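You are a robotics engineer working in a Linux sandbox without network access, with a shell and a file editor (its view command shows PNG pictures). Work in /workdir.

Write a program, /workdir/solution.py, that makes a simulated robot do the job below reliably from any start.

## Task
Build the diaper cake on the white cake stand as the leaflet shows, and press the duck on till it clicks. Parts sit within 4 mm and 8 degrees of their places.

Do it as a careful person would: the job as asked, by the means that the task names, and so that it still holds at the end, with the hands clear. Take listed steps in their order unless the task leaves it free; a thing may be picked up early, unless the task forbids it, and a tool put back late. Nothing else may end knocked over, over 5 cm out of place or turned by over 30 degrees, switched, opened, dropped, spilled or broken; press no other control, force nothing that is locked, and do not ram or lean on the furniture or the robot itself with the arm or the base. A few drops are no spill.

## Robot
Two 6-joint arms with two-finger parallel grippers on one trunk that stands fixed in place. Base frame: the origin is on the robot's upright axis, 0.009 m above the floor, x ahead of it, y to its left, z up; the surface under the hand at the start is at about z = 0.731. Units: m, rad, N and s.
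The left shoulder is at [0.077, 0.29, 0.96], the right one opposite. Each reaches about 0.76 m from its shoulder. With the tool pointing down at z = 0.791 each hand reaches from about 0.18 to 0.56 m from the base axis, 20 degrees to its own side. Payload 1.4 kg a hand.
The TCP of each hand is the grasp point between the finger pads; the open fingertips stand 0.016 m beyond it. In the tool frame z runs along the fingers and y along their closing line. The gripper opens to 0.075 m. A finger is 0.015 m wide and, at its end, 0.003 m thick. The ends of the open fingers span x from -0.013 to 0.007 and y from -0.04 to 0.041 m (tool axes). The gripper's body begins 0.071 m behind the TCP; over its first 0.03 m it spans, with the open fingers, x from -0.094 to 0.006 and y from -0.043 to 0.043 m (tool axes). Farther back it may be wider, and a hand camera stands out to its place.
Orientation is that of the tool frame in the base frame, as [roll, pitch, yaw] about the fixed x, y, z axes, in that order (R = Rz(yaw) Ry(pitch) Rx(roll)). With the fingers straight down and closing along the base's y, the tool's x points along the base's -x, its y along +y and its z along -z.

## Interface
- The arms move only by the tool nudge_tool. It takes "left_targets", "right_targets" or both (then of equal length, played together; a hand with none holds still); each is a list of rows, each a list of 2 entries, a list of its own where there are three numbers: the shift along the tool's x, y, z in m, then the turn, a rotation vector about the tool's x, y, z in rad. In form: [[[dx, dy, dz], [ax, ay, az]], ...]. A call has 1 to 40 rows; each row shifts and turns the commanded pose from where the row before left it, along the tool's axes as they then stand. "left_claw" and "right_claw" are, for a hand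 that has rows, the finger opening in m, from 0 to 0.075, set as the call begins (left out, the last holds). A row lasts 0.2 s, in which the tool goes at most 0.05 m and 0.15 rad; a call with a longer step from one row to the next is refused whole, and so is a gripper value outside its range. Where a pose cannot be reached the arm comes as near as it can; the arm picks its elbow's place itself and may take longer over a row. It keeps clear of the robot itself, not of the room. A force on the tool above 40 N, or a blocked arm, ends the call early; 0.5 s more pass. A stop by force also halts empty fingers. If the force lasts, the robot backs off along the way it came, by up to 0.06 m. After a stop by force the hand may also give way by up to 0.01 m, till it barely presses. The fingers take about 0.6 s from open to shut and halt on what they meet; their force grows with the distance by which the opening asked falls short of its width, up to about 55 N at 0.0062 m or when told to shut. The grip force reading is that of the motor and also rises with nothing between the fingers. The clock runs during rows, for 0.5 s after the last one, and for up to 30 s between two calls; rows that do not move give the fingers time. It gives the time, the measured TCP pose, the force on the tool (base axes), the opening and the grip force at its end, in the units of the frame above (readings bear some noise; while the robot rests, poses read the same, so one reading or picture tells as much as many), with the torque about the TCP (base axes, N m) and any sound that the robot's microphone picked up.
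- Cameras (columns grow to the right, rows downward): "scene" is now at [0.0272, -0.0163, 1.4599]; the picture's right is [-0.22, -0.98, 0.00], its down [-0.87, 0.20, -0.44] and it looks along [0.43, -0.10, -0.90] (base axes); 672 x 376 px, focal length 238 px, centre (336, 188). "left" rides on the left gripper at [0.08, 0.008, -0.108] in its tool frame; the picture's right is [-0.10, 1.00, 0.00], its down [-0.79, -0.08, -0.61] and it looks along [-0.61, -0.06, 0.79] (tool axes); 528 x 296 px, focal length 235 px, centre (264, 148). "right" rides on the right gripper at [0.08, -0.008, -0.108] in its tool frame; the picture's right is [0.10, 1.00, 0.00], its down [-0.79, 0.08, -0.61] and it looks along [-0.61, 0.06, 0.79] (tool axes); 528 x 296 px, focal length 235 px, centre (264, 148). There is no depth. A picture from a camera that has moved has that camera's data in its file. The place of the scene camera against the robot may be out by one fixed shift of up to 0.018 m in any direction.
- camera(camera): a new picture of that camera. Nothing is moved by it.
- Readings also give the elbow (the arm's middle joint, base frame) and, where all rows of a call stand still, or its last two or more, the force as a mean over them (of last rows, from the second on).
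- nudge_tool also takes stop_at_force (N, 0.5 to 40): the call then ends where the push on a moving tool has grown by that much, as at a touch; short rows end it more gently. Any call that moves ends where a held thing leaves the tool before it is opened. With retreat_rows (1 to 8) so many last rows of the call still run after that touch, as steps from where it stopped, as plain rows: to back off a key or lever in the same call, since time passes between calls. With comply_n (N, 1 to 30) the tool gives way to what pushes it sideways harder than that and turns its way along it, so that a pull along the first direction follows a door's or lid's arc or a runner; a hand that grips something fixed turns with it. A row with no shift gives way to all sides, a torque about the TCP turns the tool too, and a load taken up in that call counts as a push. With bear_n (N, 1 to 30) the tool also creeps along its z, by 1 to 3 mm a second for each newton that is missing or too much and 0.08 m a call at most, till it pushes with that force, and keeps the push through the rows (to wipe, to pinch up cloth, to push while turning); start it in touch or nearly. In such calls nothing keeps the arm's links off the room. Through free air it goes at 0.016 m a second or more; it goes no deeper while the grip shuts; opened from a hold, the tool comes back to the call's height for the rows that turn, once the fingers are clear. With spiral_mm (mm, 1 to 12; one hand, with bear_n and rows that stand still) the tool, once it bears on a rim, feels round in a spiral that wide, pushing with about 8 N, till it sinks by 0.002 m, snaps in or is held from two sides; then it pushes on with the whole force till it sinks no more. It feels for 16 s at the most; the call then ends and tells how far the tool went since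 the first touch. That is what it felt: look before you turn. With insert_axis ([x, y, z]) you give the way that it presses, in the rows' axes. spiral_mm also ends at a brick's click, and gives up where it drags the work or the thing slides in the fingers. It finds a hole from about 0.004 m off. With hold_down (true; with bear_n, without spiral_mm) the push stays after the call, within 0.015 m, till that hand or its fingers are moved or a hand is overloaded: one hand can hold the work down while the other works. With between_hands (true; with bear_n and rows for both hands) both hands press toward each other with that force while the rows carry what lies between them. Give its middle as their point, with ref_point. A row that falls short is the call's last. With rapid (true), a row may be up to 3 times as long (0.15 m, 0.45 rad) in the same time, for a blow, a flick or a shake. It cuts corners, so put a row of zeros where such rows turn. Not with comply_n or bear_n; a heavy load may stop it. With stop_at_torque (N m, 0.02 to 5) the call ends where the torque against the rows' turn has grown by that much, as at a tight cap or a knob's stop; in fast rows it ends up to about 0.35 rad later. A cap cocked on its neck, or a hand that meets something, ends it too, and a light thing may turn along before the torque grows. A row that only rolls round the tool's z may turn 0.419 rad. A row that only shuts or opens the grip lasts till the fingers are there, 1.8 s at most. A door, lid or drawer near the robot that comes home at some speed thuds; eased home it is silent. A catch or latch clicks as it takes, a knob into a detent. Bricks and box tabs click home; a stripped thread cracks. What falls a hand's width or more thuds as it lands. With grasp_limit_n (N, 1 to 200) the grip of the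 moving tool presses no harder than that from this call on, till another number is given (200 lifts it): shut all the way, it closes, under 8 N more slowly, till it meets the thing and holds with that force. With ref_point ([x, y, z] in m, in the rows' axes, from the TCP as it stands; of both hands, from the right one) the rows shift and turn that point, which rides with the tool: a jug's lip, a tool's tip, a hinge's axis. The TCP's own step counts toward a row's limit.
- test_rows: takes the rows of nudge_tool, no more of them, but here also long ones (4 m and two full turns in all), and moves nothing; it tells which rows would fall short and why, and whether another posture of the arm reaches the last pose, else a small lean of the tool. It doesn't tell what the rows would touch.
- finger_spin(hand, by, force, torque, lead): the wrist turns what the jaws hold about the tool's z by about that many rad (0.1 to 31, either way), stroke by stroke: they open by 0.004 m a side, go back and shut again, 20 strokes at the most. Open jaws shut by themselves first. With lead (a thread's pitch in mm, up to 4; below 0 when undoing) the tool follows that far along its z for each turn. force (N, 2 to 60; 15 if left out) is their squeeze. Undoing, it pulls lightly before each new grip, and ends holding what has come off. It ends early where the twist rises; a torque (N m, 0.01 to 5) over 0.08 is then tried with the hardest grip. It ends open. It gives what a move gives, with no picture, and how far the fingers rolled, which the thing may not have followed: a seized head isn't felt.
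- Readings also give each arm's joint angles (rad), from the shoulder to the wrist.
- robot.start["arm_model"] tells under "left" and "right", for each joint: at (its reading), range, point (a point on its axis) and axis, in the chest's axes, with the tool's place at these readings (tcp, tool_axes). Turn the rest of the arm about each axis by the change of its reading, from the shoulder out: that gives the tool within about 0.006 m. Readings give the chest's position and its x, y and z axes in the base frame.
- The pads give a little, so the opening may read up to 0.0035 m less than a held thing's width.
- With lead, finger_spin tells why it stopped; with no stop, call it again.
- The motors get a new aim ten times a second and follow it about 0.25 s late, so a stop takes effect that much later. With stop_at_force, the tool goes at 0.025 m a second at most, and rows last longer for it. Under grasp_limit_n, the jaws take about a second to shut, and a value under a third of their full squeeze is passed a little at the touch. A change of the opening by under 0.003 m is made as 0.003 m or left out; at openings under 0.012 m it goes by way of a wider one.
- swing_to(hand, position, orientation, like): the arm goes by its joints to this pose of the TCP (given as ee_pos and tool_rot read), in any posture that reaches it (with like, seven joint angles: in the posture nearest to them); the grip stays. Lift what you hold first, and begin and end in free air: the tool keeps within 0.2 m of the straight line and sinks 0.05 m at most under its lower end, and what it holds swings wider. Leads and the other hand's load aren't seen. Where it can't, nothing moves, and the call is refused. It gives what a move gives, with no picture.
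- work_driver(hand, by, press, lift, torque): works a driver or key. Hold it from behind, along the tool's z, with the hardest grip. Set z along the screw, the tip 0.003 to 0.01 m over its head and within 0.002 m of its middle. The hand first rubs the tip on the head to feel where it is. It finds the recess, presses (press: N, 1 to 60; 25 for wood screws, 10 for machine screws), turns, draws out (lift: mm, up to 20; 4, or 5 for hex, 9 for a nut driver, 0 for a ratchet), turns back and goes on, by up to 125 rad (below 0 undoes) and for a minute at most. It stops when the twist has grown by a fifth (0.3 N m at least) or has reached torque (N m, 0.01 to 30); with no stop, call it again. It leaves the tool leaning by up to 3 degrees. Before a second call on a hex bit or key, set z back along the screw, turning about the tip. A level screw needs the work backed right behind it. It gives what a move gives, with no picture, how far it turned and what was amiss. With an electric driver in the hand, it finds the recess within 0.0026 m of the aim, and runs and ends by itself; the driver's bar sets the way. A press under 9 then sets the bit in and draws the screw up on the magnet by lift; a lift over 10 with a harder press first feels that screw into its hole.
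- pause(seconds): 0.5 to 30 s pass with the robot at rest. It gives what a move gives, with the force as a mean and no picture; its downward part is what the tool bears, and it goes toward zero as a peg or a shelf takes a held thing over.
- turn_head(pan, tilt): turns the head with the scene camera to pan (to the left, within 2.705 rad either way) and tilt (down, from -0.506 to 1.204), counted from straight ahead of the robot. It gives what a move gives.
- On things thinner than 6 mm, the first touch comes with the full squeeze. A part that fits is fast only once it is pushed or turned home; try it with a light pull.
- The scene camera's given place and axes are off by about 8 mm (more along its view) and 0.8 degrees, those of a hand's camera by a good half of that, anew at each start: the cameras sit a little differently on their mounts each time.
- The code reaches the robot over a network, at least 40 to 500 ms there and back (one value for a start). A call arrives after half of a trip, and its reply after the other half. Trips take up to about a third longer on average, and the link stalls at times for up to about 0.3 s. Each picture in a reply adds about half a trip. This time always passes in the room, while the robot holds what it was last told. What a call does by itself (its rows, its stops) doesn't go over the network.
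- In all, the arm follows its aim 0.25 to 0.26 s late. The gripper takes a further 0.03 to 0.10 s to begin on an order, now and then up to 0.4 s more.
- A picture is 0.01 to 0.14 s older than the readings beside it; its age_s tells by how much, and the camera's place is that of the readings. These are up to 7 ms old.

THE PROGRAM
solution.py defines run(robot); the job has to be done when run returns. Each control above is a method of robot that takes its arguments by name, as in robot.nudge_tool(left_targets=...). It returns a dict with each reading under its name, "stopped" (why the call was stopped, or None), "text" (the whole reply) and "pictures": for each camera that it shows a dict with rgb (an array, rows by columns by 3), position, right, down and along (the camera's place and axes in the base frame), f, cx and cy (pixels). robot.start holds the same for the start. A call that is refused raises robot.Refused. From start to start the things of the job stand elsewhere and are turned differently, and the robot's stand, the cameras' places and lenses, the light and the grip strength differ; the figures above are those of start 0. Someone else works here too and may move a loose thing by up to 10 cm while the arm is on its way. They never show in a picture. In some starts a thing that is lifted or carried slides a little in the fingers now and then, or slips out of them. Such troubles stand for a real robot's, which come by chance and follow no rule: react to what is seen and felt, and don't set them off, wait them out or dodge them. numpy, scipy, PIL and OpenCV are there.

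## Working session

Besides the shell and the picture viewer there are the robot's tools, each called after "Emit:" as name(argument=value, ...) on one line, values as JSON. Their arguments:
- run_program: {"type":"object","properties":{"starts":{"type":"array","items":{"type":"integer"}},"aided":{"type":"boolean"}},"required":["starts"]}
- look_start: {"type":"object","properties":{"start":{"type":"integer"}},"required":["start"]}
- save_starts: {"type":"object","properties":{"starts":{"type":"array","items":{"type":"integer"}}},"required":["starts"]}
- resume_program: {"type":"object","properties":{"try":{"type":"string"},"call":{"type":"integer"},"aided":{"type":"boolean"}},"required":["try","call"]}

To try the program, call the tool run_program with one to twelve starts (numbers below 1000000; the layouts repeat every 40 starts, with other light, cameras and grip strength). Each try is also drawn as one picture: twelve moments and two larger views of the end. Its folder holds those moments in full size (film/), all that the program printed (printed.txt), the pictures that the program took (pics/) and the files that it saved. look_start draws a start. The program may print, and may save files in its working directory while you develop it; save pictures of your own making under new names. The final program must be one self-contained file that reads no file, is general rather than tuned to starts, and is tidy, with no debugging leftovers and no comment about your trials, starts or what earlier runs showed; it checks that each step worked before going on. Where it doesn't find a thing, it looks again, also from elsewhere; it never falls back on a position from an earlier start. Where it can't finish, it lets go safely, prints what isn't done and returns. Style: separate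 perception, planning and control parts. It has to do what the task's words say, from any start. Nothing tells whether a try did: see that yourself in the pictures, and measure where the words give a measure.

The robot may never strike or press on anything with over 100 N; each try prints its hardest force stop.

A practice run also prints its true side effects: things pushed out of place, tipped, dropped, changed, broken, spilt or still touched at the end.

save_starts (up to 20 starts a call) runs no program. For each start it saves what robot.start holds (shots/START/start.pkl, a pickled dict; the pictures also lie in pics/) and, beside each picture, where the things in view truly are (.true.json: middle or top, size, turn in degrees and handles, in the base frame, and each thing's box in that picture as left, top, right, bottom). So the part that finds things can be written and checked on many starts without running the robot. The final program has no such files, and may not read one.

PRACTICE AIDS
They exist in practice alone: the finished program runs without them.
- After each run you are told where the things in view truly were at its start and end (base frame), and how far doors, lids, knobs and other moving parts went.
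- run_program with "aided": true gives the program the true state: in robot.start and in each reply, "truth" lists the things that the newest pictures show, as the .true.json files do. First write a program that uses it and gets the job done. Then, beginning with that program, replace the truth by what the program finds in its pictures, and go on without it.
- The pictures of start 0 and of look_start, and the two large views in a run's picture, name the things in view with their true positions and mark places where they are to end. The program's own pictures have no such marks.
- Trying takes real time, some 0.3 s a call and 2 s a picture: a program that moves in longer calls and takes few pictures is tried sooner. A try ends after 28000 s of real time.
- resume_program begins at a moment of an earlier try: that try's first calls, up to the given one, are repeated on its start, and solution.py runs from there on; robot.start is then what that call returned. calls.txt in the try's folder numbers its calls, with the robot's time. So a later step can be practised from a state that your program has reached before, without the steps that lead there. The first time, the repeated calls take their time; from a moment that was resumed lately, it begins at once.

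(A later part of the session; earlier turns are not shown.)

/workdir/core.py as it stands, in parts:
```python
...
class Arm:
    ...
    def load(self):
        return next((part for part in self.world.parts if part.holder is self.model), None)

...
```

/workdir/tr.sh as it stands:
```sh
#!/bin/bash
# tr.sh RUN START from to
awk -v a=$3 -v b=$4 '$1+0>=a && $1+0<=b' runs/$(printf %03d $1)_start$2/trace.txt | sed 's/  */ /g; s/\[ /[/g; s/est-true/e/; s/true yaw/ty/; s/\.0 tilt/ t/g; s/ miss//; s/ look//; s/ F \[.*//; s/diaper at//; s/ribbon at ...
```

View /workdir/v/a.png

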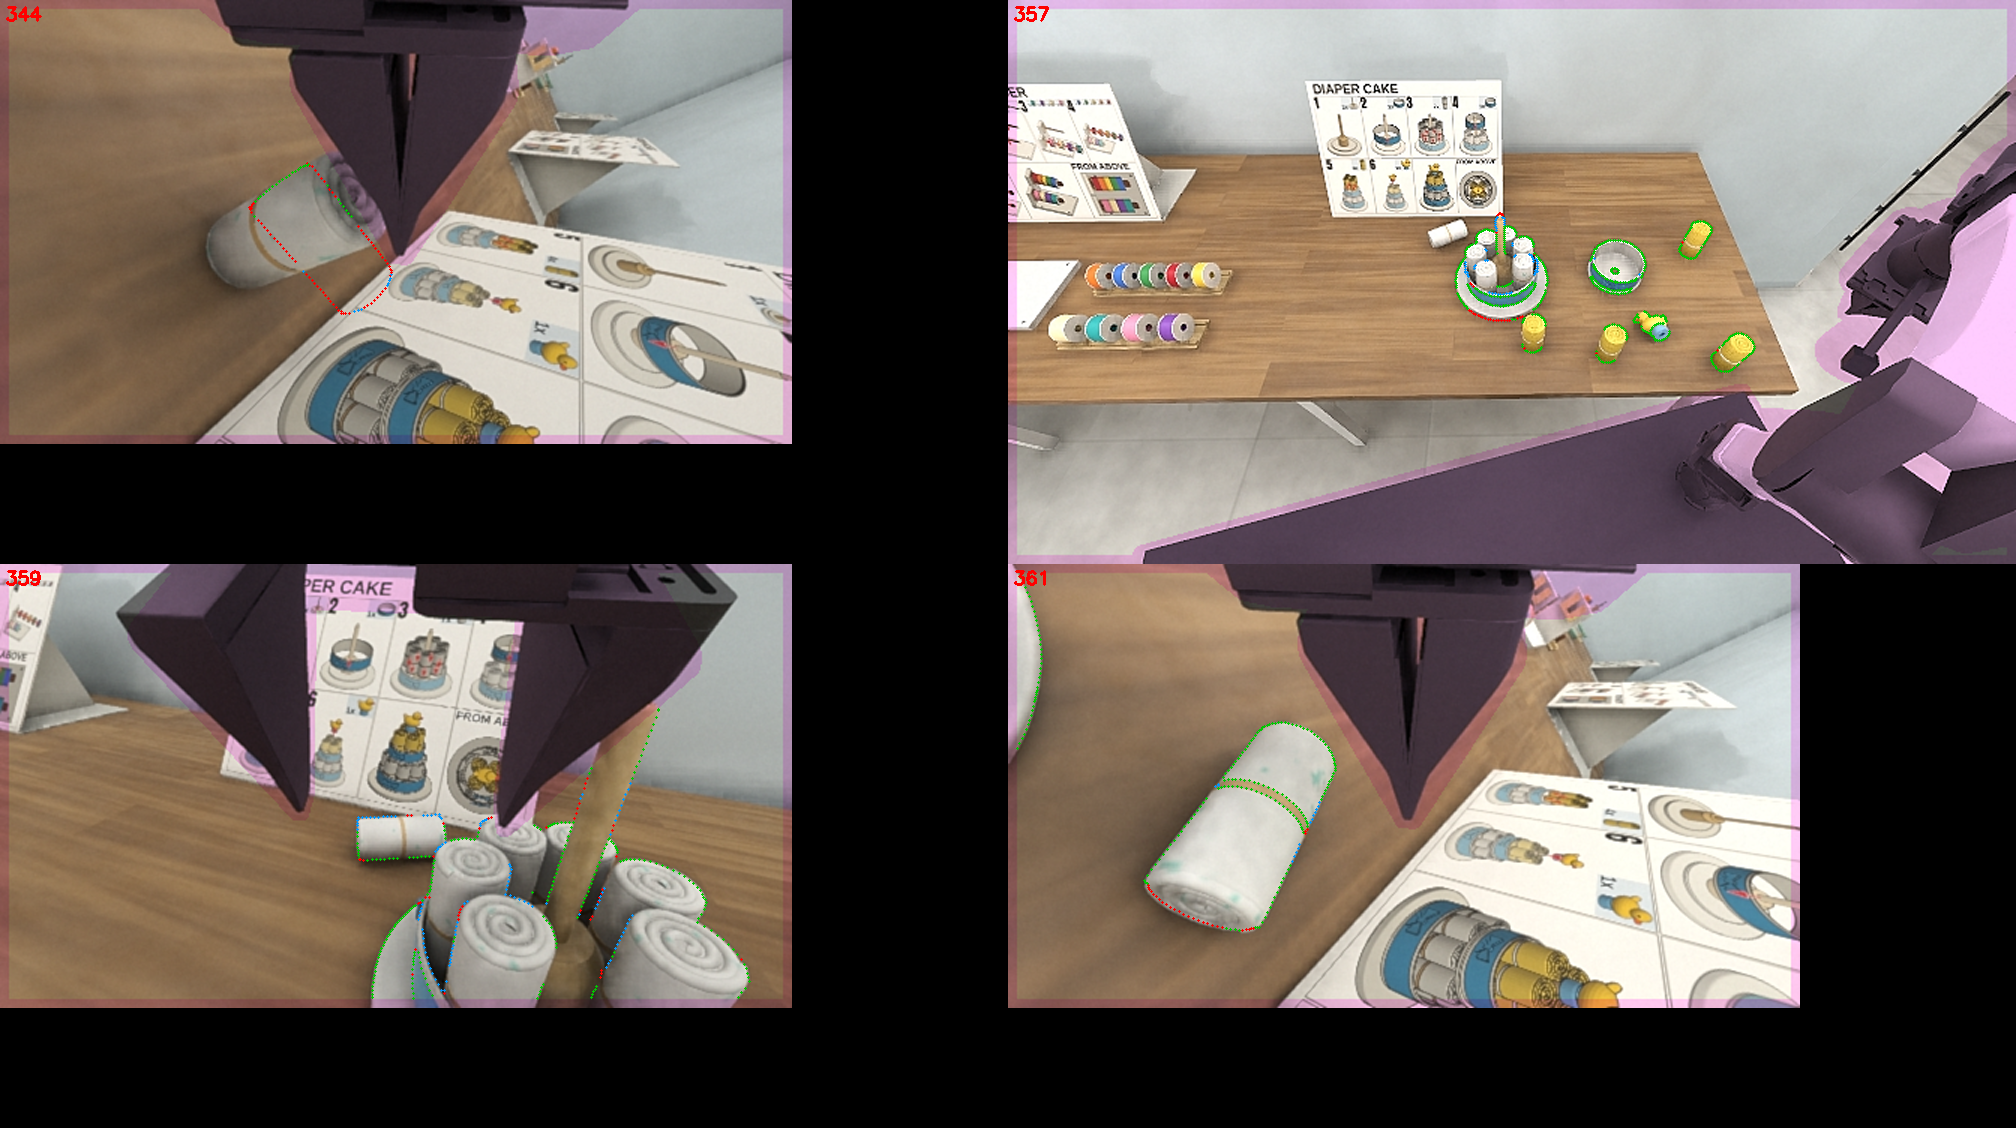

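```bash
cd /workdir && cat src/p3_plan.py
```

```text
# ======================================================================================
# Planning: clearances, paths, viewpoints, grasps and the order of moves
# ======================================================================================

TURNS = round_angles(36)  # the ways round in which grasps and set-downs are tried
TRAVEL_MARGIN = 0.022
TRAVEL_FLOOR = 0.088  # no loose thing on the table is taller
BRUSH = 0.002  # the share of the usual clearance that is given up where there is no other way


def park_joints(side):
    return np.array([1.05 * SIDES[side], -.4, 1.9, 1.1, 0, 0])


def part_balls(kind):
    """A carried part as balls in its own frame."""
    if kind in RINGS:
        rim = np.vstack([circle(kind.radius - .006, z, round_angles(24)) for z in (.008, .036)])
        floor = np.vstack([circle(radius, .008, round_angles(12)) for radius in (.02, .038)])
        centres = np.vstack([rim, floor])
        return np.c_[centres, np.full(len(centres), .01)]
    if kind is DUCK:
        return np.array([[0, 0, .011, .016], [0, 0, .038, .033]])
    return ball_row((0, 0, .017), (0, 0, .068), .023, 4)


class Space:
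    """The room that one arm has, as things stand."""

    def __init__(self, world, model, without=(), with_other_arm=False, with_load=False, brush=0.0):
        self.model, self.room = model, world.room
        self.brush = brush  # it may come closer than usual to the parts, and so to its joints' limits
        self.shapes = [(part.kind, part.pose) for part in world.parts
                       if part not in without and part.holder is not model]
        self.other = np.zeros((0, 4))
        if with_other_arm:
            self.other = coarse_balls(next(arm for arm in world.arms.values() if arm is not model))
        self.load = [np.c_[carry(part.local, balls[:, :3]), balls[:, 3]] for part in world.parts
                     if with_load and part.holder is model for balls in [part_balls(part.kind)]]

    def balls(self, joints, gap):
        hand = np.vstack(hand_pieces(self.model.gap if gap is None else gap))
        hand[:, 3] += np.interp(hand[:, Z], (-.07, -.005), (.003, 0))  # less sure away from the tips
        groups = list(LINK_BALLS.items()) + [(6, np.vstack([hand] + self.load))]
        frames = self.model.frames(joints).astype(np.float32)
        return (np.hstack([carry(frames[:, i], balls[:, :3].astype(np.float32)) for i, balls in groups]),
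                np.concatenate([balls[:, 3] for _, balls in groups]).astype(np.float32))

    def clearance(self, joints, gap=None, floor=0.0, enough=0.04):
        """The least distance between the arm and anything else, for each row of joint angles."""
        if len(joints) > 1500:
            return np.concatenate([self.clearance(half, gap, floor, enough) for half in np.array_split(joints, 2)])
        centres, radii = self.balls(joints, gap)
        least = np.minimum((np.minimum(centres[..., Z] - floor, self.room.distance(centres) - .004) - radii).min(1), enough)
        low, high = (centres - radii[:, None]).min(1), (centres + radii[:, None]).max(1)
        hand = slice(sum(map(len, LINK_BALLS.values())), None)
        near = np.flatnonzero(centres[:, hand, X].min(1) < .24)
        if len(near):
            upper_arm = carry(inverse(self.model.frames(joints[near])[:, 1]), centres[near, hand])
            upper_arm[..., Z] -= upper_arm[..., Z].clip(0, LINKS[1, Z, 3])
            own = np.minimum(body_distance(centres[near, hand]), length(upper_arm) - .05) - radii[hand]
            least[near] = np.minimum(least[near], np.maximum(own, .004 + own / 5).min(1))  # it has room to spare
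        fore = slice(len(LINK_BALLS[1]), hand.start)
        least = np.minimum(least, (body_distance(centres[:, fore]) - radii[fore] - .005).min(1))
        for kind, pose in self.shapes:
            corners = carry(pose, grid([-1, 1], [-1, 1], [0, 1]) * [kind.radius, kind.radius, kind.height])
            near = np.flatnonzero((np.maximum(corners.min(0) - high, low - corners.max(0)) < least[:, None]).all(1))
            if len(near):
                local = carry(inverse(pose).astype(np.float32), centres[near])
                least[near] = np.minimum(least[near], (kind.distance(local) - radii).min(1) + self.brush)
        for ball in self.other.astype(np.float32):
            near = np.flatnonzero((np.maximum(ball[:3] - high, low - ball[:3]) < least[:, None] + ball[3]).all(1))
            if len(near):
                least[near] = np.minimum(least[near], (length(centres[near] - ball[:3]) - radii).min(1) - ball[3])
        return np.where(joint_room(joints) > -.04, least, -1)

    def way_out(self, joints):
        """Short straight moves from a tight place to where the arm can travel. A load is taken away
        from the table's edge before it is lifted high."""
        steps = np.vstack([[0, 0, .03], circle(.018, .026, round_angles(8)), circle(.022, .004, round_angles(8))])
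        path = [joints]
        for _ in range(12):
            here, above_floor = (self.clearance(path[-1][None], floor=floor)[0] for floor in (0, TRAVEL_FLOOR))
            if above_floor >= TRAVEL_MARGIN:
                break
            tools = shift(*steps.T) @ self.model.frames(path[-1])[6]
            ends = self.model.solve(tools)
            middles, clear = self.clearance((ends + path[-1]) / 2), self.clearance(ends)
            safe = (joint_room(ends) > 0) & (np.minimum(middles, clear) > min(here - .0007, .012))
            if not safe.any():
                break
            brink = np.maximum(.14 - self.room.inland[self.room.cells(tools[:, :3, 3])[:2]], 0) * (len(path) < 6)
            gain = clear + 2 * self.clearance(ends, floor=TRAVEL_FLOOR) + .3 * steps[:, Z] - 20 * len(self.load) * brink ** 2
            path.append(ends[np.where(safe, gain, -9).argmax()])
        return path

    def path(self, goal):
        """Corners of a free path from where the arm is to the goal, or None."""
        if self.clearance(goal[None])[0] < -.002:
            return None
        first, last = self.way_out(self.model.joints), self.way_out(goal)
        ends = np.array([first[-1], last[-1]])
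        floor = min(TRAVEL_FLOOR, min(self.clearance(ends, floor=1.0)) + 1.0 - TRAVEL_MARGIN)
        margin = min(TRAVEL_MARGIN, min(self.clearance(ends, floor=floor))) - .003
        if margin < .002:
            return None

        def free(a, b):
            count = int(abs(a - b) @ [.6, .6, .45, .3, .2, .1] / .02) + 2
            return self.clearance(np.linspace(a, b, count), floor=floor, enough=.03).min() >= margin

        if free(*ends):
            return first[1:] + last[::-1]
        random = np.random.default_rng(0)
        mix = random.dirichlet([1, 1, .6], 240) @ np.vstack([ends, np.r_[ends[:, 0].mean(), -.3, 1.4, 1, 0, 0]])
        nodes = mix + random.normal(size=mix.shape) * random.uniform(.05, .45, (len(mix), 1))
        nodes = np.vstack([ends, nodes[(joint_room(nodes) > .05) & (self.clearance(nodes, floor=floor) > .03)]])
        costs = length((nodes[:, None] - nodes) * [1, 1, .8, .5, .4, .25]) + .1
        costs[0, 1] = costs[1, 0] = 0
        checked = set()
        for _ in range(400):
            before = csgraph.dijkstra(costs, indices=1, return_predecessors=True)[1]
            if before[0] < 0:
                break
            route = [0]
            while route[-1] != 1:
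                route.append(before[route[-1]])
            for a, b in zip(route, route[1:]):
                if (a, b) not in checked and not free(nodes[a], nodes[b]):
                    costs[a, b] = costs[b, a] = 0
                    break
                checked.add((a, b))
            else:
                return first[1:] + list(nodes[route[1:-1]]) + last[::-1]
        return None

    def rate(self, tools, gap, tightest=0.001):
        """The cost of passing through the tool poses along the first axis; infinite if it can't be."""
        joints = self.model.solve(tools)
        room = joint_room(joints).min(0)
        able = room > .015 - 20 * self.brush
        clear = np.full(room.shape, -1.0)
        clear[able] = 0.012
        for stage in joints[::-1]:
            if able.any():
                clear[able] = np.minimum(clear[able], self.clearance(stage[able], gap, enough=.012))
                able &= clear > tightest
        cost = (2 * np.exp(-room / .12) + 8 * np.exp(-room / .03) + 4 * np.exp(-abs(clear - tightest) / .003)
                + .12 * np.sum(joints[-1][..., 4:] ** 2, -1)
                + sum(3 * np.exp(-(length(joints[-1] - setback) / .3) ** 2) for setback in self.model.setbacks))
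        return np.where(able, cost, np.inf)


def coarse_balls(model, joints=None):
    """An arm as a few large balls in the world."""
    frames = model.frames(model.joints if joints is None else joints)
    hand = np.array([[-.01, -.03, -.01, .034], [-.01, .03, -.01, .034], [-.02, 0, -.065, .07],
                     [-.06, 0, -.08, .062], [.07, 0, -.118, .036], [-.044, 0, -.165, .055]])
    return np.vstack([np.c_[carry(frames[i], balls[:, :3]), balls[:, 3] + .012]
                      for i, balls in [(6, hand)] + list(LINK_BALLS.items())])


def viewpoints(world, model, target, side=None, height=50 * DEG, distance=0.24, work=()):
    """Joint angles, best first, from which the hand camera sees the target point. side is the wanted
    compass direction from the target; work, tool poses of the other arm to see past and keep off."""
    target = np.asarray(target)
    compass, slope, far, aside, over = grid(round_angles(24), np.arange(3, 90, 12) * DEG, np.arange(.17, .5, .05),
                                            [-.4, 0, .4], [.1, .3]).T
    eyes = target + circle(far * np.cos(slope), far * np.sin(slope), compass)
    level = np.arctan2(-model.mount[X, Z], model.mount[Z, Z])
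    tools = (shift(*eyes.T) @ pointing(compass + np.pi + aside / np.maximum(np.cos(slope), .3), np.pi / 2 - slope + over - level)
             @ shift(*-model.mount[:3, 3]))
    joints = model.solve(tools)
    cost = (((slope - height) / .4) ** 2 + (np.log(far / distance) / .35) ** 2 + abs(aside) * np.where(over < .2, 8, 2.5)
            + np.exp(-joint_room(joints) / .15) + .12 * length(joints - model.joints))
    if side is not None:
        cost += (wrap(compass - side) / .5) ** 2
    order = np.flatnonzero(joint_room(joints) > .04)
    space = Space(world, model, with_load=True)
    worker = next(arm for arm in world.arms.values() if arm is not model)
    for tool in work:
        space.other = np.vstack([space.other, coarse_balls(worker, worker.solve(tool))])
        balls, sights = np.vstack(worker.pieces(worker.solve(tool))), (eyes[order] - target) / far[order, None]
        along = np.clip(sights @ (balls[:, :3] - target).T, .005, far[order, None])
        beside = length(target + along[..., None] * sights[:, None] - balls[:, :3]) - balls[:, 3]
        cost[order] += 6 * np.clip(1 - beside / (.008 + .12 * along), 0, 1).max(1)
    order = order[np.argsort(cost[order])]
    for batch in np.array_split(order, len(order) // 100 + 1):
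        yield from joints[batch][space.clearance(joints[batch], WIDE_OPEN, TRAVEL_FLOOR) > .03]


def bite(pitch, depth, reach=np.inf):
    """Tool pose, from the top of an upright thing, with the fingertips that far down it. They are
    centred on its axis, but reach past it by no more than that."""
    corners = np.array([[.0072, 0, -.055], [.0072, 0, .014], [.0045, 0, .016], [-.009, 0, .0134], [-.057, 0, -.044]])
    rim = carry(pointing(0, pitch), np.vstack([np.linspace(a, b, 80) for a, b in zip(corners, corners[1:])]))
    height = -depth - rim[:, Z].min()
    sunk = rim[rim[:, Z] + height < 0, X]
    return shift(min(np.ptp(sunk) / 2, reach) - sunk.max(), 0, height) @ pointing(0, pitch)


def pinch(pitch):
    """Tool pose that has the middle of the pads at the origin."""
    return pointing(0, pitch) @ shift(.003, 0, -.007)


class Grip:
    """The grasps of a kind of part: tool poses in its frame and their costs, by family and way round."""

    def __init__(self, families, ways, width, opening, force, held):
        self.tools = turn(Z, TURNS) @ np.array([tool for tool, _ in families])[:, None]
        self.costs = np.array([cost for _, cost in families])[:, None] + np.where(ways, 0, np.inf)
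        self.width, self.opening, self.force = width, opening, force
        self.held = held  # the least and the most that the opening reads with the part held


def make_grip(kind):
    if kind in ROLLS:
        pitches = np.array([0, 15, 30, 45, 57, 67, 74]) * DEG
        families = [(shift(z=kind.height - .013) @ pinch(pitch), .6 * pitch ** 2) for pitch in pitches[:-1]]
        families += [(shift(z=kind.height) @ bite(pitch, .013), 1 + .6 * pitch ** 2) for pitch in pitches]
        families += [(shift(z=kind.height - .0095) @ pinch(72.5 * DEG), 2)]
        if kind is TERRY:  # the last one is held from where its neighbours stand
            families += [(shift(z=kind.height) @ bite(pitch, .019, .0055), .7 + .6 * pitch ** 2) for pitch in pitches[2:-1]]
        return Grip(families, TURNS >= 0, 2 * ROLL_RADIUS, .068, 15, (.025, .047))
    if kind in RINGS:
        wall = shift(kind.tubes[-1][0] - .0014, 0, kind.height - .013)
        families = [(wall @ turn(Z, way) @ shift(.0055 * np.tan(pitch)) @ pinch(pitch), pitch ** 2)
                    for pitch in np.array([0, 15, 30, 42, 52, 60]) * DEG for way in (-90 * DEG, 90 * DEG)]
        return Grip(families, abs(wrap(TURNS - BOW)) * kind.radius > .045, .005, .03, 25, (.001, .014))
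    # The duck is held by chest and rump, with the finger's edge just under its tail.
    under_tail = {-150: .001, -135: .002, -120: .001, -105: 0, -90: 0, -75: 0, -60: .001, 70: -.011, 80: -.0095, 90: -.008,
                  100: -.0065, 110: -.0055, 120: -.005, 130: -.0045, 140: -.0045, 150: -.004, 160: -.004}
    families = [(shift(z=.03) @ turn(Z, -90 * DEG) @ pointing(0, pitch * DEG) @ shift(-contact, 0, -.0065),
                 (abs(contact + .003) / .0065) ** 4) for pitch, contact in under_tail.items()]
    # Held by head and socket, it can only be turned round on the table.
    families += [(inverse(DUCK_LYING) @ shift(.008, -.001, .016) @ turn(Z, way) @ pinch(pitch), 2)
                 for pitch in np.array([0, 20, 35, 42, 48]) * DEG for way in np.array([-5, 10, 25, 175, 190, 205]) * DEG]
    return Grip(families + [(mirrored(tool), cost) for tool, cost in families], TURNS == 0, .066, WIDE_OPEN, 20, (.03, .072))


def resting(part):
    """How a part is set down on the table."""
    if part.kind is not DUCK:
        return np.eye(4)
    left_side_up = (-part.local[Z, Y] if part.holder else part.pose[Z, Y]) > -.2
    return DUCK_LYING if left_side_up else mirrored(DUCK_LYING)


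GRIPS = {kind: make_grip(kind) for kind in KINDS if kind is not STAND}
SET_DOWN_COST, HOPELESS = 6, 100
ALLOWED_SHIFT, ALLOWED_TURN = 0.004, 8 * DEG
DUCK_SEAT = 0.2002  # where the duck rests on the peg; it clicks home a millimetre lower
# Where the fingers lack room, a roll is let go higher up and leaning outward: poses in its seat, and costs.
RELEASES = [(shift(z=drop + .012) @ turn(Y, lean * DEG) @ shift(z=-.012), cost)
            for drop, lean, cost in ((.001, 0, 0), (.0015, 2, .5), (.005, 3, 1.5), (.012, 4, 3.5), (.015, 0, 4.5))]


class Seat:
    """A place for a part, on the table or in the stand's frame, and the way into it."""

    def __init__(self, kind, pose, approach=(0, 0, .04), hover=0.012, stand=None, precision=0.004):
        self.kind, self.local, self.stand = kind, pose, stand
        self.approach, self.hover, self.precision = np.array(approach), hover, precision
        self.home = self

    def turned(self, rotation):
        """The same place with the part facing another way."""
        seat = copy.copy(self)
        seat.local = self.local @ rotation
        return seat

    @property
    def pose(self):
        return self.local if self.stand is None else self.stand.pose @ self.local

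    def misfit(self, part):
        """How far the part is from here, as a share of what the task allows."""
        off = inverse(self.pose) @ part.pose
        angle = np.arccos(min(off[Z, Z], 1)) if self.kind in ROLLS else length(rotation_vector(off))
        middle = np.array([[0, 0, self.kind.height / 2]])
        return max(length(carry(off, middle) - middle)[0] / ALLOWED_SHIFT, angle / ALLOWED_TURN)

    def rate(self, space, tools, tightest=0.001):
        """The cost of setting a part down here with these tool poses in its frame, by way of release."""
        releases = RELEASES if self.kind in ROLLS and self.stand else RELEASES[:1]
        gap, hover = GRIPS[self.kind].width + .006, np.array([0, 0, self.hover])
        way_in = [shift(*offset) @ self.pose @ tools for offset in (self.approach, (self.approach + hover) / 2, hover, hover / 2)]
        above = space.rate(np.array(way_in if self.stand else way_in[:1]), gap, tightest)
        costs = np.full((len(releases),) + above.shape, np.inf)
        able = np.isfinite(above)
        for cost, (release, extra) in zip(costs, releases):
            down = space.rate((self.pose @ release @ tools[able])[None], gap, tightest)
            cost[able] = np.maximum(above[able], down) + extra
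            able &= cost > above + extra + .5
        return costs

    def hemmed_in(self, world):
        return all(np.isinf(self.grasp_costs(Space(world, model))).all() for model in world.arms.values())

    def grasp_costs(self, space):
        """The cost of setting a part down here, for each of its kind's grasps."""
        costs = self.rate(space, GRIPS[self.kind].tools).min(0)
        return np.broadcast_to(costs.min(1, keepdims=True), costs.shape) if self.kind in ROLLS else costs


def cake_seats(stand, phase):
    """The leaflet's places, step by step, with the whole cake turned by phase on the round stand."""
    def on_axis(kind, z, hover):
        return [Seat(kind, shift(z=z) @ turn(Z, phase), (0, 0, PEG_TOP + .022 - z), hover, stand, .0006)]

    def in_ring(kind, z, radius, first):
        return [Seat(kind, turn(Z, angle) @ shift(radius, 0, z), circle(.02, .06, angle), .053, stand, .001)
                for angle in phase + first + round_angles(kind.count)]

    tier = DISC_TOP + ROLL_HEIGHT
    return {BAND: on_axis(BAND, PLATE_TOP, .016), DIAPER: in_ring(DIAPER, DISC_TOP, .0497, 90 * DEG),
            TIER: on_axis(TIER, tier, PEG_TOP + .005 - tier), TERRY: in_ring(TERRY, tier + TIER_FLOOR, .031, 45 * DEG),
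            DUCK: on_axis(DUCK, DUCK_SEAT, PEG_TOP + .005 - DUCK_SEAT)}


def ring_order(world, seats):
    """The cost and the best order of the free seats of a ring of rolls: those set first hinder the hand."""
    kind, count, foot = seats[0].kind, len(seats), shift(*seats[0].stand.pose[:3, 3])
    wall = (BAND, foot @ shift(z=PLATE_TOP)) if kind is DIAPER else (TIER, foot @ shift(z=DISC_TOP + ROLL_HEIGHT))
    loose = np.array([part.middle for part in world.of(kind) if not part.seat] or [world.stand.middle])
    free = frozenset(i for i in range(count) if all(part.seat is not seats[i] for part in world.parts))

    @functools.lru_cache(None)
    def grasp_costs(i, *taken):
        costs = []
        for model in world.arms.values():
            space = Space(world, model)
            space.shapes = [(STAND, foot), wall] + [(kind, seats[j].pose) for j in taken]
            beyond = np.mean(length(loose - model.shoulder[:3, 3]) > .68)
            costs.append(seats[i].rate(space, GRIPS[kind].tools).min(0) + GRIPS[kind].costs + SET_DOWN_COST * beyond ** 3)
        return np.array(costs)

    @functools.lru_cache(None)
    def best(left):
        """The cost and the order of filling these seats when all others are taken."""
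        options = []
        for i in left:
            here = np.max([grasp_costs(i, j) for j in range(count) if j not in left] or [grasp_costs(i)], 0).min()
            cost, order = best(left - {i})
            options.append((min(here, HOPELESS) + cost, (i,) + order))
        return min(options, default=(0, ()))

    return best(free)


def pre_grasp(tools):
    """Where the open hand waits and looks before it goes to these grasps."""
    return shift(z=.04) @ tools @ shift(z=-.018)


def opening_for(part):
    grip = GRIPS[part.kind]
    return min(grip.opening, grip.width + .009) if part.seat else grip.opening


BLADE = np.array([.0072, 0, -.002])  # the point on the shut fingers' edge that presses the duck
PRESSES = (shift(-.0115, 0, .0456) @ turn(Z, np.add.outer([-90, 90], np.arange(-20, 21, 10)).ravel() * DEG)
           @ pointing(0, np.array([[84], [90], [96]]) * DEG) @ shift(*-BLADE)).reshape(-1, 4, 4)


def plan_press(world, pose):
    """The cost, the arm and the tool pose in the duck's frame for pressing on the duck's back."""
    tools = pose @ PRESSES
    costs = np.array([Space(world, model, without=world.of(DUCK)).rate(np.array([shift(z=.035) @ tools, tools]), 0, .002)
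                      for model in world.arms.values()]) + 10 * PRESSES[:, X, Z] ** 2 + 30 * PRESSES[:, Z, Z] ** 2
    arm, best = np.unravel_index(costs.argmin(), costs.shape)
    return costs.min(), list(world.arms)[arm], PRESSES[best]


def plan_rake(world, part):
    """The cost, the arm, the first tool pose and the stroke for drawing a far part nearer with the
    shut fingertips, which reach into a ring and over anything else."""
    model = min(world.arms.values(), key=lambda model: length(part.middle - model.shoulder[:3, 3]))
    away = part.middle - model.shoulder[:3, 3]
    first = .02 - part.kind.radius if part.kind in RINGS else .004
    out, z, pitch, roll = grid(first + np.arange(0, .041, .005), np.arange(.02, .051, .002),
                               np.arange(40, 86, 4) * DEG, np.array([0, -50, 50, -90, 90]) * DEG).T
    tools = (shift(*part.middle[:2]) @ turn(Z, heading(away)) @ shift(out, 0, z) @ pointing(0, pitch)
             @ turn(Z, roll) @ shift(z=-.016))
    reaching = Space(world, model).rate(np.array([shift(z=.04) @ tools, tools]), 0) + 400 * z + 2 * pitch
    reaching += np.inf if length(away[:2]) < .55 else -100 * out * (part.kind not in RINGS)
    for far in (.08, .05, .025):
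        stroke = circle(-far, 0, heading(away))
        drawing = np.array([shift(*stroke / 2) @ tools, shift(*stroke) @ tools])
        costs = reaching + Space(world, model, without=[part]).rate(drawing, 0)
        if np.isfinite(costs).any():
            break
    return costs.min(), model.side, tools[costs.argmin()], stroke


class Transfers:
    """The ways to bring a part to a seat, if need be by setting it down and taking it anew."""

    def __init__(self, world, part, without=(), brush=0.0):
        self.world, self.part, self.grip = world, part, GRIPS[part.kind]
        self.spaces = [Space(world, model, [part, *without], brush=brush) for model in world.arms.values()]
        tools = part.pose @ self.grip.tools
        self.take = np.array([space.rate(np.array([pre_grasp(tools), tools]), opening_for(part), .0015)
                              for space in self.spaces]) + self.grip.costs + 20 * tools[..., Z, Y] ** 2

    def free_spots(self):
        """Places on the table, spread over the arms' easy reach, with room for the part."""
        room, kind = self.world.room, self.part.kind
        clear = room.free - .01
        for other, pose in self.spaces[0].shapes:
            middle = (pose @ shift(z=other.height / 2))[:2, 3]
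            clear = np.minimum(clear, length(room.spots - middle) - (other.radius if pose[Z, Z] > .9 else other.size))
        spots, clear = room.spots[clear > kind.radius + .025], clear[clear > kind.radius + .025]
        chosen = [] if self.part.seat or self.part.holder else [self.part.middle[:2]]
        for wish in grid([.27, .38, .49], [0, -.12, .12, -.25, .25, -.4, .4]) if len(spots) else []:
            spot = spots[np.argmin(length(spots - wish) - 2 * np.minimum(clear - kind.radius, .07))]
            if all(length(spot - other) > .05 for other in chosen):
                chosen.append(spot)
        return chosen

    def turned_seats(self, seat, rest):
        """The seat in all its turns, and what each grasp of each arm costs there."""
        tools = turn(Z, TURNS) @ rest @ self.grip.tools[:, :1]
        way_in = seat.pose @ np.array([pre_grasp(tools), tools])
        costs = np.array([np.maximum(seat.rate(space, tools)[0], space.rate(way_in, self.grip.opening, .003))
                          for space in self.spaces])
        if self.part.kind in ROLLS:
            return [(seat, costs.min(-1, keepdims=True))]
        return [(seat.turned(turn(Z, yaw) @ rest), np.roll(costs, -k, -1)) for k, yaw in enumerate(TURNS)]

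    def table_stops(self):
        return [stop for spot in self.free_spots()
                for stop in self.turned_seats(Seat(self.part.kind, shift(*spot)), resting(self.part))]

    def plan(self, goals, directly=False):
        """The whole cost of the best way to one of these seats, and its first move: arm, grasp and seat."""
        leave = np.array([[seat.grasp_costs(space) for space in self.spaces] for seat in goals])
        targets, leave, stops = np.array(goals)[leave.argmin(0)], leave.min(0), []
        if not directly and (self.take + leave).min() > self.take.min() + leave.min() + SET_DOWN_COST:
            stops += self.table_stops
            if goals[0].stand and self.part.kind not in ROLLS:
                stops += [(seat, costs + SET_DOWN_COST) for seat, costs in self.turned_seats(goals[0], np.eye(4))]
        seats, costs = np.array([seat for seat, _ in stops]), np.array([costs for _, costs in stops])
        for _ in range(3 if stops else 0):
            onward = costs + (costs + self.grip.costs + leave).min((1, 2, 3), keepdims=True) + SET_DOWN_COST
            targets = np.where(onward.min(0) < leave, seats[onward.argmin(0)], targets)
            leave = np.minimum(leave, onward.min(0))
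        best = np.unravel_index((self.take + leave).argmin(), leave.shape)
        return (self.take + leave)[best], self.spaces[best[0]].model.side, self.grip.tools[best[1:]], targets[best]


def choose_phase(world):
    """The turn of the whole cake at and near which its parts are easiest to set."""
    band = Transfers(world, world.of(BAND)[0])
    duck = Transfers(world, world.of(DUCK)[0], [part for part in world.parts if part is not world.stand])
    if not np.isfinite(duck.take).any():  # it will be drawn nearer
        duck.take = np.min([duck.take] + [costs for _, costs in duck.table_stops], 0) + duck.grip.costs

    def cost(kind, phase):
        seats = cake_seats(world.stand, phase)[kind]
        if kind in ROLLS:
            return ring_order(world, seats)[0]
        if kind is BAND:
            return .2 * min(band.plan(seats)[0], HOPELESS)
        return 3 * min(duck.plan(seats)[0] + plan_press(world, seats[0].pose)[0], HOPELESS)

    phases, costs = round_angles(360), 0
    for kind, count in ((BAND, 36), (DIAPER, 10), (TERRY, 5), (DUCK, 36)):
        samples = round_angles(count) / kind.count
        costs += np.interp(phases, samples, [cost(kind, each) for each in samples], period=2 * np.pi / kind.count)
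    return phases[ndimage.gaussian_filter1d(costs, 3, mode='wrap').argmin()]
```

```bash
cd /workdir && cat > t_mv.py <<'E'
"""when did the stand move"""
import pickle,sys,glob,numpy as np
for d in sorted(glob.glob(f'runs/{int(sys.argv[1]):03d}_*')):
    log,_=pickle.load(open(d+'/log.pkl','rb'));last=None;out=[]
    for i,(n,kw,o) in enumerate(log):
        s=[t for t in o.get('truth') or [] if t['name']=='cake stand']
        if s and n=='camera':
            c=np.array(s[0]['centre'])
            if last is not None and np.linalg.norm(c-last[1])>.0021: out.append((last[0],i+1,((c-last[1])*1e3).round().tolist()))
            last=(i+1,c)
    if out: print(d[5:],out)
E
for r in 21 22 23 24; do python t_mv.py $r; done; grep -E "FAILED|PICK|PLACE|RELEASED|!!" runs/024_start54/trace.txt | sed 's/  */ /g' | cut -c1-130
```

```text
021_start14 [(337, 343, [-8.0, 1.0, 0.0])]
021_start28 [(487, 503, [2.0, -2.0, 0.0])]
024_start54 [(431, 438, [-6.0, 1.0, 0.0]), (713, 732, [10.0, 9.0, 0.0]), (733, 752, [12.0, 10.0, 0.0])]
024_start61 [(750, 769, [4.0, 16.0, 0.0])]
28 PICK left ribbon band [515. 473. 23.] pitch 15 q [ 0.5 0.8 1.6 0.6 -0.2 -0.7] t=274 cpu=49
39 PLACE table [420. 610. 0.] yaw -110
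48 RELEASED misfit 0.28 ribbon at [-60.1 457. 22.9] yaw -110 tilt 0.0 est-true [-4.9 1. -0.1] true yaw -110.0 tilt 0
52 PICK left ribbon band [421. 610. 23.] pitch 30 q [ 0.5 0.9 1.4 0.4 -0.3 -0.6] t=317 cpu=50
67 PLACE cake [ 0. 0. 16.] yaw 125
91 RELEASED misfit 0.25 ribbon at [ 0.1 -1. 38.9] yaw 125 tilt 0.0 est-true [-0.4 -0.4 -0.1] true yaw 123.0 tilt 0
94 PICK left diaper roll [508. 342. 42.] pitch 67 q [0.4 0.9 1.5 0.8 1.2 1.6] t=387 cpu=54
107 PLACE cake [49. 8. 21.] yaw 9
142 RELEASED misfit 0.20 diaper at [49.8 7.7 63.2] yaw 18 tilt 0.0 est-true [-0.2 -0.3 -0.8] true yaw -92.0 tilt 0
142 PICK right diaper roll [364. 275. 42.] pitch 57 q [ 1.1 1. 1.3 -0.1 -0.1 -0.1] t=458 cpu=58
157 PLACE cake [ 36.9 -33.3 21. ] yaw -42
181 RELEASED misfit 1.24 diaper at [ 34.4 -38.5 63.2] yaw 37 tilt 0.0 est-true [ 0.4 -0.5 -0.9] true yaw 129.0 tilt 0
181 PICK right diaper roll [516. 116. 63.] pitch 57 q [ 0.6 0.9 1.4 -0. -0.4 -0.3] t=514 cpu=59
195 PLACE cake [ 36.9 -33.3 21. ] yaw -42
235 RELEASED misfit 0.34 diaper at [ 36.2 -35.4 63.1] yaw 37 tilt 0.0 est-true [ 0.2 -0.4 -0.9] true yaw 129.0 tilt 0
235 PICK left diaper roll [403. 365. 42.] pitch 45 q [ 0.1 0.2 2.6 -0.4 -0.3 -0.4] t=591 cpu=63
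248 PLACE cake [24.3 43.3 21. ] yaw 61
271 RELEASED misfit 0.30 diaper at [24.2 42. 63.2] yaw -70 tilt 0.0 est-true [-0.8 0. -0.8] true yaw -60.0 tilt 0
271 PICK left diaper roll [360. 456. 42.] pitch 45 q [ 0.6 0.2 2.6 -0.4 0.3 0.3] t=646 cpu=66
283 PLACE cake [-18.7 46. 21. ] yaw 112
320 RELEASED misfit 0.39 diaper at [-19.3 46.4 63.2] yaw 81 tilt 0.0 est-true [-0.3 -0.6 -0.8] true yaw -146.0 tilt 0
320 PICK left diaper roll [241. 572. 42.] pitch 45 q [ 0.8 0.2 2.6 -0.2 -0.5 -0.6] t=721 cpu=70
332 PLACE cake [-47.7 14.1 21. ] yaw 164
354 RELEASED misfit 0.42 diaper at [-49. 14.9 63.2] yaw 3 tilt 0.0 est-true [-0. -1.1 -0.8] true yaw 146.0 tilt 0
354 PICK left diaper roll [305. 335. 42.] pitch 0 q [ 0.1 0.3 2.2 0.6 0. -0. ] t=775 cpu=72
366 PLACE cake [-40.7 -28.5 21. ] yaw -145
389 RELEASED misfit 0.46 diaper at [-41.1 -25.7 63.1] yaw -56 tilt 0.0 est-true [-0.1 -0.7 -0.9] true yaw 71.0 tilt 0
389 PICK left diaper roll [296. 408. 42.] pitch 57 q [0.9 0.2 2.6 0.3 1. 1.5] t=825 cpu=73
401 PLACE cake [ -3.1 -49.6 21. ] yaw -94
423 RELEASED misfit 0.25 diaper at [ -5.1 -48.8 63.1] yaw 95 tilt 0.0 est-true [ 0.9 -0.8 -0.9] true yaw -112.0 tilt 0
440 PICK left cake tier [721. 66. 22.] pitch 52 q [-0.4 1.4 0.6 0.4 -0.5 -0.4] t=919 cpu=80
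463 PLACE table [340. 400. 0.] yaw -90
474 RELEASED misfit 2.16 cake t at [-142.3 239.8 21.7] yaw -90 tilt 0.0 est-true [-1.3 0.8 -0.3] true yaw -87.0 tilt 0
478 PICK left cake tier [334. 394. 22.] pitch 30 q [ 0.1 0.4 2.2 0.2 -0.5 -1.1] t=973 cpu=81
490 PLACE cake [ 0. 0. 106.] yaw 125
518 RELEASED misfit 0.16 cake t at [ -0.5 -0.4 127.7] yaw 124 tilt 0.0 est-true [ 0.4 0.1 -0.3] true yaw 124.0 tilt 0
521 PICK left terry roll [343. 43. 42.] pitch 30 q [-0.8 0.3 2.2 0.1 -0. -0.1] t=1036 cpu=84
532 PLACE cake [ 30.5 -5.4 110. ] yaw -10
557 RELEASED misfit 0.16 terry at [ 29.9 -5.7 152.1] yaw 20 tilt 0.0 est-true [-0.1 0.3 -0.9] true yaw -132.0 tilt 0
557 PICK left terry roll [543. 15. 42.] pitch 30 q [-0.5 0.9 1.2 0.5 -0.1 -0.2] t=1084 cpu=86
571 PLACE cake [ 5.4 30.5 110. ] yaw 80
592 RELEASED misfit 0.36 terry at [ 5.8 29.1 152.2] yaw -50 tilt 0.0 est-true [-0.2 1.1 -0.8] true yaw -53.0 tilt 0
592 PICK right terry roll [ 669. -176. 42.] pitch 57 q [ 0.2 0.9 1.5 -0.2 -0. -0. ] t=1128 cpu=88
606 PLACE cake [-30.5 5.4 110. ] yaw 170
635 RELEASED misfit 0.20 terry at [-30.5 4.9 152.2] yaw -11 tilt 0.0 est-true [-0.5 -0.1 -0.8] true yaw 67.0 tilt 0
635 PICK right terry roll [ 634. -310. 42.] pitch 45 q [0. 0.8 1.5 0.1 0.1 0.1] t=1189 cpu=89
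648 PLACE cake [ -5.4 -30.5 110. ] yaw -100
672 RELEASED misfit 0.39 terry at [ -4.4 -29.7 152.1] yaw 59 tilt 0.0 est-true [ 0.6 0.3 -0.9] true yaw -57.0 tilt 0
675 PICK right duck topper [ 480. -227. 17.] pitch 8 q [ 0.1 1.1 1.1 1.1 -0.1 0. ] t=1251 cpu=91
688 PLACE cake [ 0. 0. 200.2] yaw 125
758 RELEASED misfit 1.19 duck t at [ 0.6 -0.5 233. ] yaw 133 tilt 0.0 est-true [ 0.6 -0.5 -1. ] true yaw 134.0 tilt 0
763 PICK right duck topper [491. 164. 233.] pitch 100 q [ 0.8 0.8 1.8 -1.1 0.1 0. ] t=1697 cpu=94
779 PLACE cake [ 0. 0. 200.2] yaw 125
807 RELEASED misfit 0.22 duck t at [ -0.8 0.4 233. ] yaw 124 tilt 0.0 est-true [-0.8 -0.6 -1. ] true yaw 125.0 tilt 0
828 !! {'heard': 'snap'}
```

```bash
cd /workdir && ./tr.sh 24 54 420 440 | cut -c1-130; echo; ./tr.sh 24 54 700 758 | cut -c1-130
```

```text
420 glide [-0.6 1.2 2.1] z 132
421 glide [0.1 2.1 -0.2] z 158
422 left all 272 0.97 part 11 1.00  [-4.6 -48.8 63.1] yaw 95 tilt 0.0 e [1.4 -0.8 -0.9] ty -112 t 0
423 right all 500 0.99 part 0 0.00  [-5.1 -48.8 63.1] yaw 95 tilt 0.0 e [0.9 -0.8 -0.9] ty -112 t 0
423 RELEASED misfit 0.25  [-5.1 -48.8 63.1] yaw 95 tilt 0.0 e [0.9 -0.8 -0.9] ty -112 t 0
426 right all 271 0.99 part 3 1.00  [-5.6 -47.8 63.1] yaw 95 tilt 0.0 e [0.4 0.2 -0.9] ty -112 t 0
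428 right all 357 0.98 part 6 1.00  [-5.8 -47.7 63.1] yaw 95 tilt 0.0 e [0.2 0.3 -0.9] ty -112 t 0
428 BOW True  [246.9 -92. 21.7] yaw -46 tilt 0.0 e [0.2 1.3 -0.3] ty -46 t 0
431 left all 237 0.99 part 0 0.00  [-5.8 -47.7 63.1] yaw 95 tilt 0.0 e [0.2 0.3 -0.9] ty -112 t 0
433 settle [1. 0.4 -2.3]
434 glide [4.1 3.3 15.8] z 60
435 glide [5.2 3.5 3.7] z 60
436 glide [-4. 1.9 -11.4] z 113
438 scene all 485 0.93 part 0 0.00  [-5.1 -47.9 63.1] yaw 96 tilt 0.0 e [0.9 1.1 -0.9] ty -111 t 0
438 scene all 0 0.00 
440 right all 343 0.99 part 5 1.00  [-5. -48. 63.1] yaw 96 tilt 0.0 e [1. 1. -0.9] ty -111 t 0
440 BOW True  [245.7 -87.7 21.7] yaw -45 tilt 0.0 e [0.9 2.6 -0.3] ty -46 t 0
440 PICK left cake tier [721. 66. 22.] pitch 52 q [-0.4 1.4 0.6 0.4 -0.5 -0.4] t=919 cpu=80

700 settle [-0.5 -0.1 -0.4]
701 glide [-0.6 0.2 -3.4] z 230
702 glide [-0.6 -0.1 1.6] z 225
703 glide [-0.8 0. 4.4] z 222
704 glide [-0.5 -0.2 4.2] z 222
705 glide [-0.6 0.1 4.2] z 222
711 glide [2.4 -0.1 4.9] z 236
712 right all 157 0.98 part 55 0.95  [4.2 2.8 250.8] yaw 119 tilt 15.2 e [3.2 0.8 -4.2] ty 125 t 4
713 left all 304 0.93 part 45 0.84  [-3.4 2.3 255.3] yaw 119 tilt 14.9 e [-4.4 0.3 0.3] ty 125 t 4
721 settle [1.1 1.3 -4.9]
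722 glide [1.6 2.3 1.5] z 234
723 glide [2.1 3.6 5.9] z 229
724 glide [4.2 7.1 6.5] z 229
725 glide [4.2 6.9 6.6] z 229
731 glide [2.4 2.7 -4. ] z 241
732 right all 0 0.00 part 0 0.00  [4. 4.1 244.7] yaw 124 tilt 4.6 e [7. 8.1 0.7] ty 132 t 3
733 left all 287 0.91 part 36 0.83  [-6.2 -5. 243.6] yaw 125 tilt 4.8 e [-3.2 -1. -0.4] ty 132 t 3
741 settle [1.2 2.4 -8.1]
742 glide [2.2 3.7 -1.8] z 236
743 glide [3. 4.9 2.6] z 231
744 glide [2.9 4.8 5.7] z 228
745 glide [0.6 6.4 4.4] z 228
746 glide [0.6 6.3 3.8] z 228
752 right all 100 0.09 part 1 0.00  [6.3 7.9 235.5] yaw 124 tilt 3.3 e [9.3 9.9 -0.5] ty 132 t 6
753 left all 243 0.75 part 49 0.18  [5.4 7.8 235.5] yaw 124 tilt 3.0 e [8.4 9.8 -0.5] ty 132 t 6
754 grip (np.float64(0.07200000000000001),) 0.0717 0.0
755 glide [2.1 -1.5 5.3] z 254
756 glide [5. -4.7 1.9] z 266
757 right all 105 0.76 part 48 1.00  [1.4 -0.3 233. ] yaw 133 tilt 0.0 e [1.4 -0.3 -1. ] ty 134 t 0
758 left all 279 0.80 part 33 0.79  [0.6 -0.5 233. ] yaw 133 tilt 0.0 e [0.6 -0.5 -1. ] ty 134 t 0
758 RELEASED misfit 1.19  [0.6 -0.5 233. ] yaw 133 tilt 0.0 e [0.6 -0.5 -1. ] ty 134 t 0
```

```bash
cd /workdir && ./tr.sh 24 61 725 769 | cut -c1-130
```

```text
725 glide [1.1 1. 5.7] z 221
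726 glide [0.6 0.6 5.5] z 221
727 glide [0.6 0.5 5.2] z 221
731 glide [2. -0.2 0.3] z 221
732 left all 150 0.98 part 41 0.98  [1.8 -0.6 234.9] yaw 53 tilt 5.2 e [-0.2 -0.6 -1.1] ty 49 t 4
733 right all 113 0.95 part 27 0.93  [1.6 -0.5 234.9] yaw 52 tilt 5.0 e [-0.4 -0.5 -1.1] ty 49 t 4
734 grip (np.float64(0.09),) 0.0751 0.1
735 glide [2.8 0.3 -5.9] z 245
736 glide [0.2 0.3 -4.4] z 253
737 left all 128 0.99 part 87 1.00  [0.9 -0.1 233. ] yaw 50 tilt 0.0 e [-0.1 -1.1 -1. ] ty 47 t 0
738 right all 148 0.94 part 60 0.93  [-0.2 0.4 233. ] yaw 48 tilt 0.0 e [-1.2 -0.6 -1. ] ty 47 t 0
738 RELEASED misfit 0.11  [-0.2 0.4 233. ] yaw 48 tilt 0.0 e [-1.2 -0.6 -1. ] ty 47 t 0
741 left all 163 0.95 part 108 0.96  [-0.3 0.4 233. ] yaw 47 tilt 0.0 e [-1.3 -0.6 -1. ] ty 47 t 0
744 right all 186 0.92 part 89 0.97  [-0.3 0.3 233. ] yaw 47 tilt 0.0 e [-1.3 -0.7 -1. ] ty 47 t 0
744 BOW True  [-0.3 0.3 233. ] yaw 47 tilt 0.0 e [-1.3 -0.7 -1. ] ty 47 t 0
747 grip (0,) 0.0 35.2
749 left all 91 1.00 part 91 1.00  [-0.4 0.4 233. ] yaw 46 tilt 0.0 e [-1.4 -0.6 -1. ] ty 47 t 0
750 right all 223 0.95 part 97 0.97  [-0.4 0.2 233. ] yaw 46 tilt 0.0 e [-1.4 -0.8 -1. ] ty 47 t 0
751 glide [0.8 1. 1.4] z 277
754 settle [0.8 0.9 0.2]
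755 glide [1.1 1.4 -1.7] z 268
756 glide [0.6 1.3 1.1] z 258
757 glide [1. 1.5 0.7] z 253
758 glide [1. 1. 0.6] z 250
764 !! {'stopped': 'stopped in row 6 (left hand): the arm was blocked (hand on something outside); the commanded pose is now the m
765 !! {'stops so far': 1}
766 !! {'stops so far': 1}
766 glide [7.6 -5.1 -20.2] z 283
767 !! {'stops so far': 1}
768 !! {'stops so far': 1}
```

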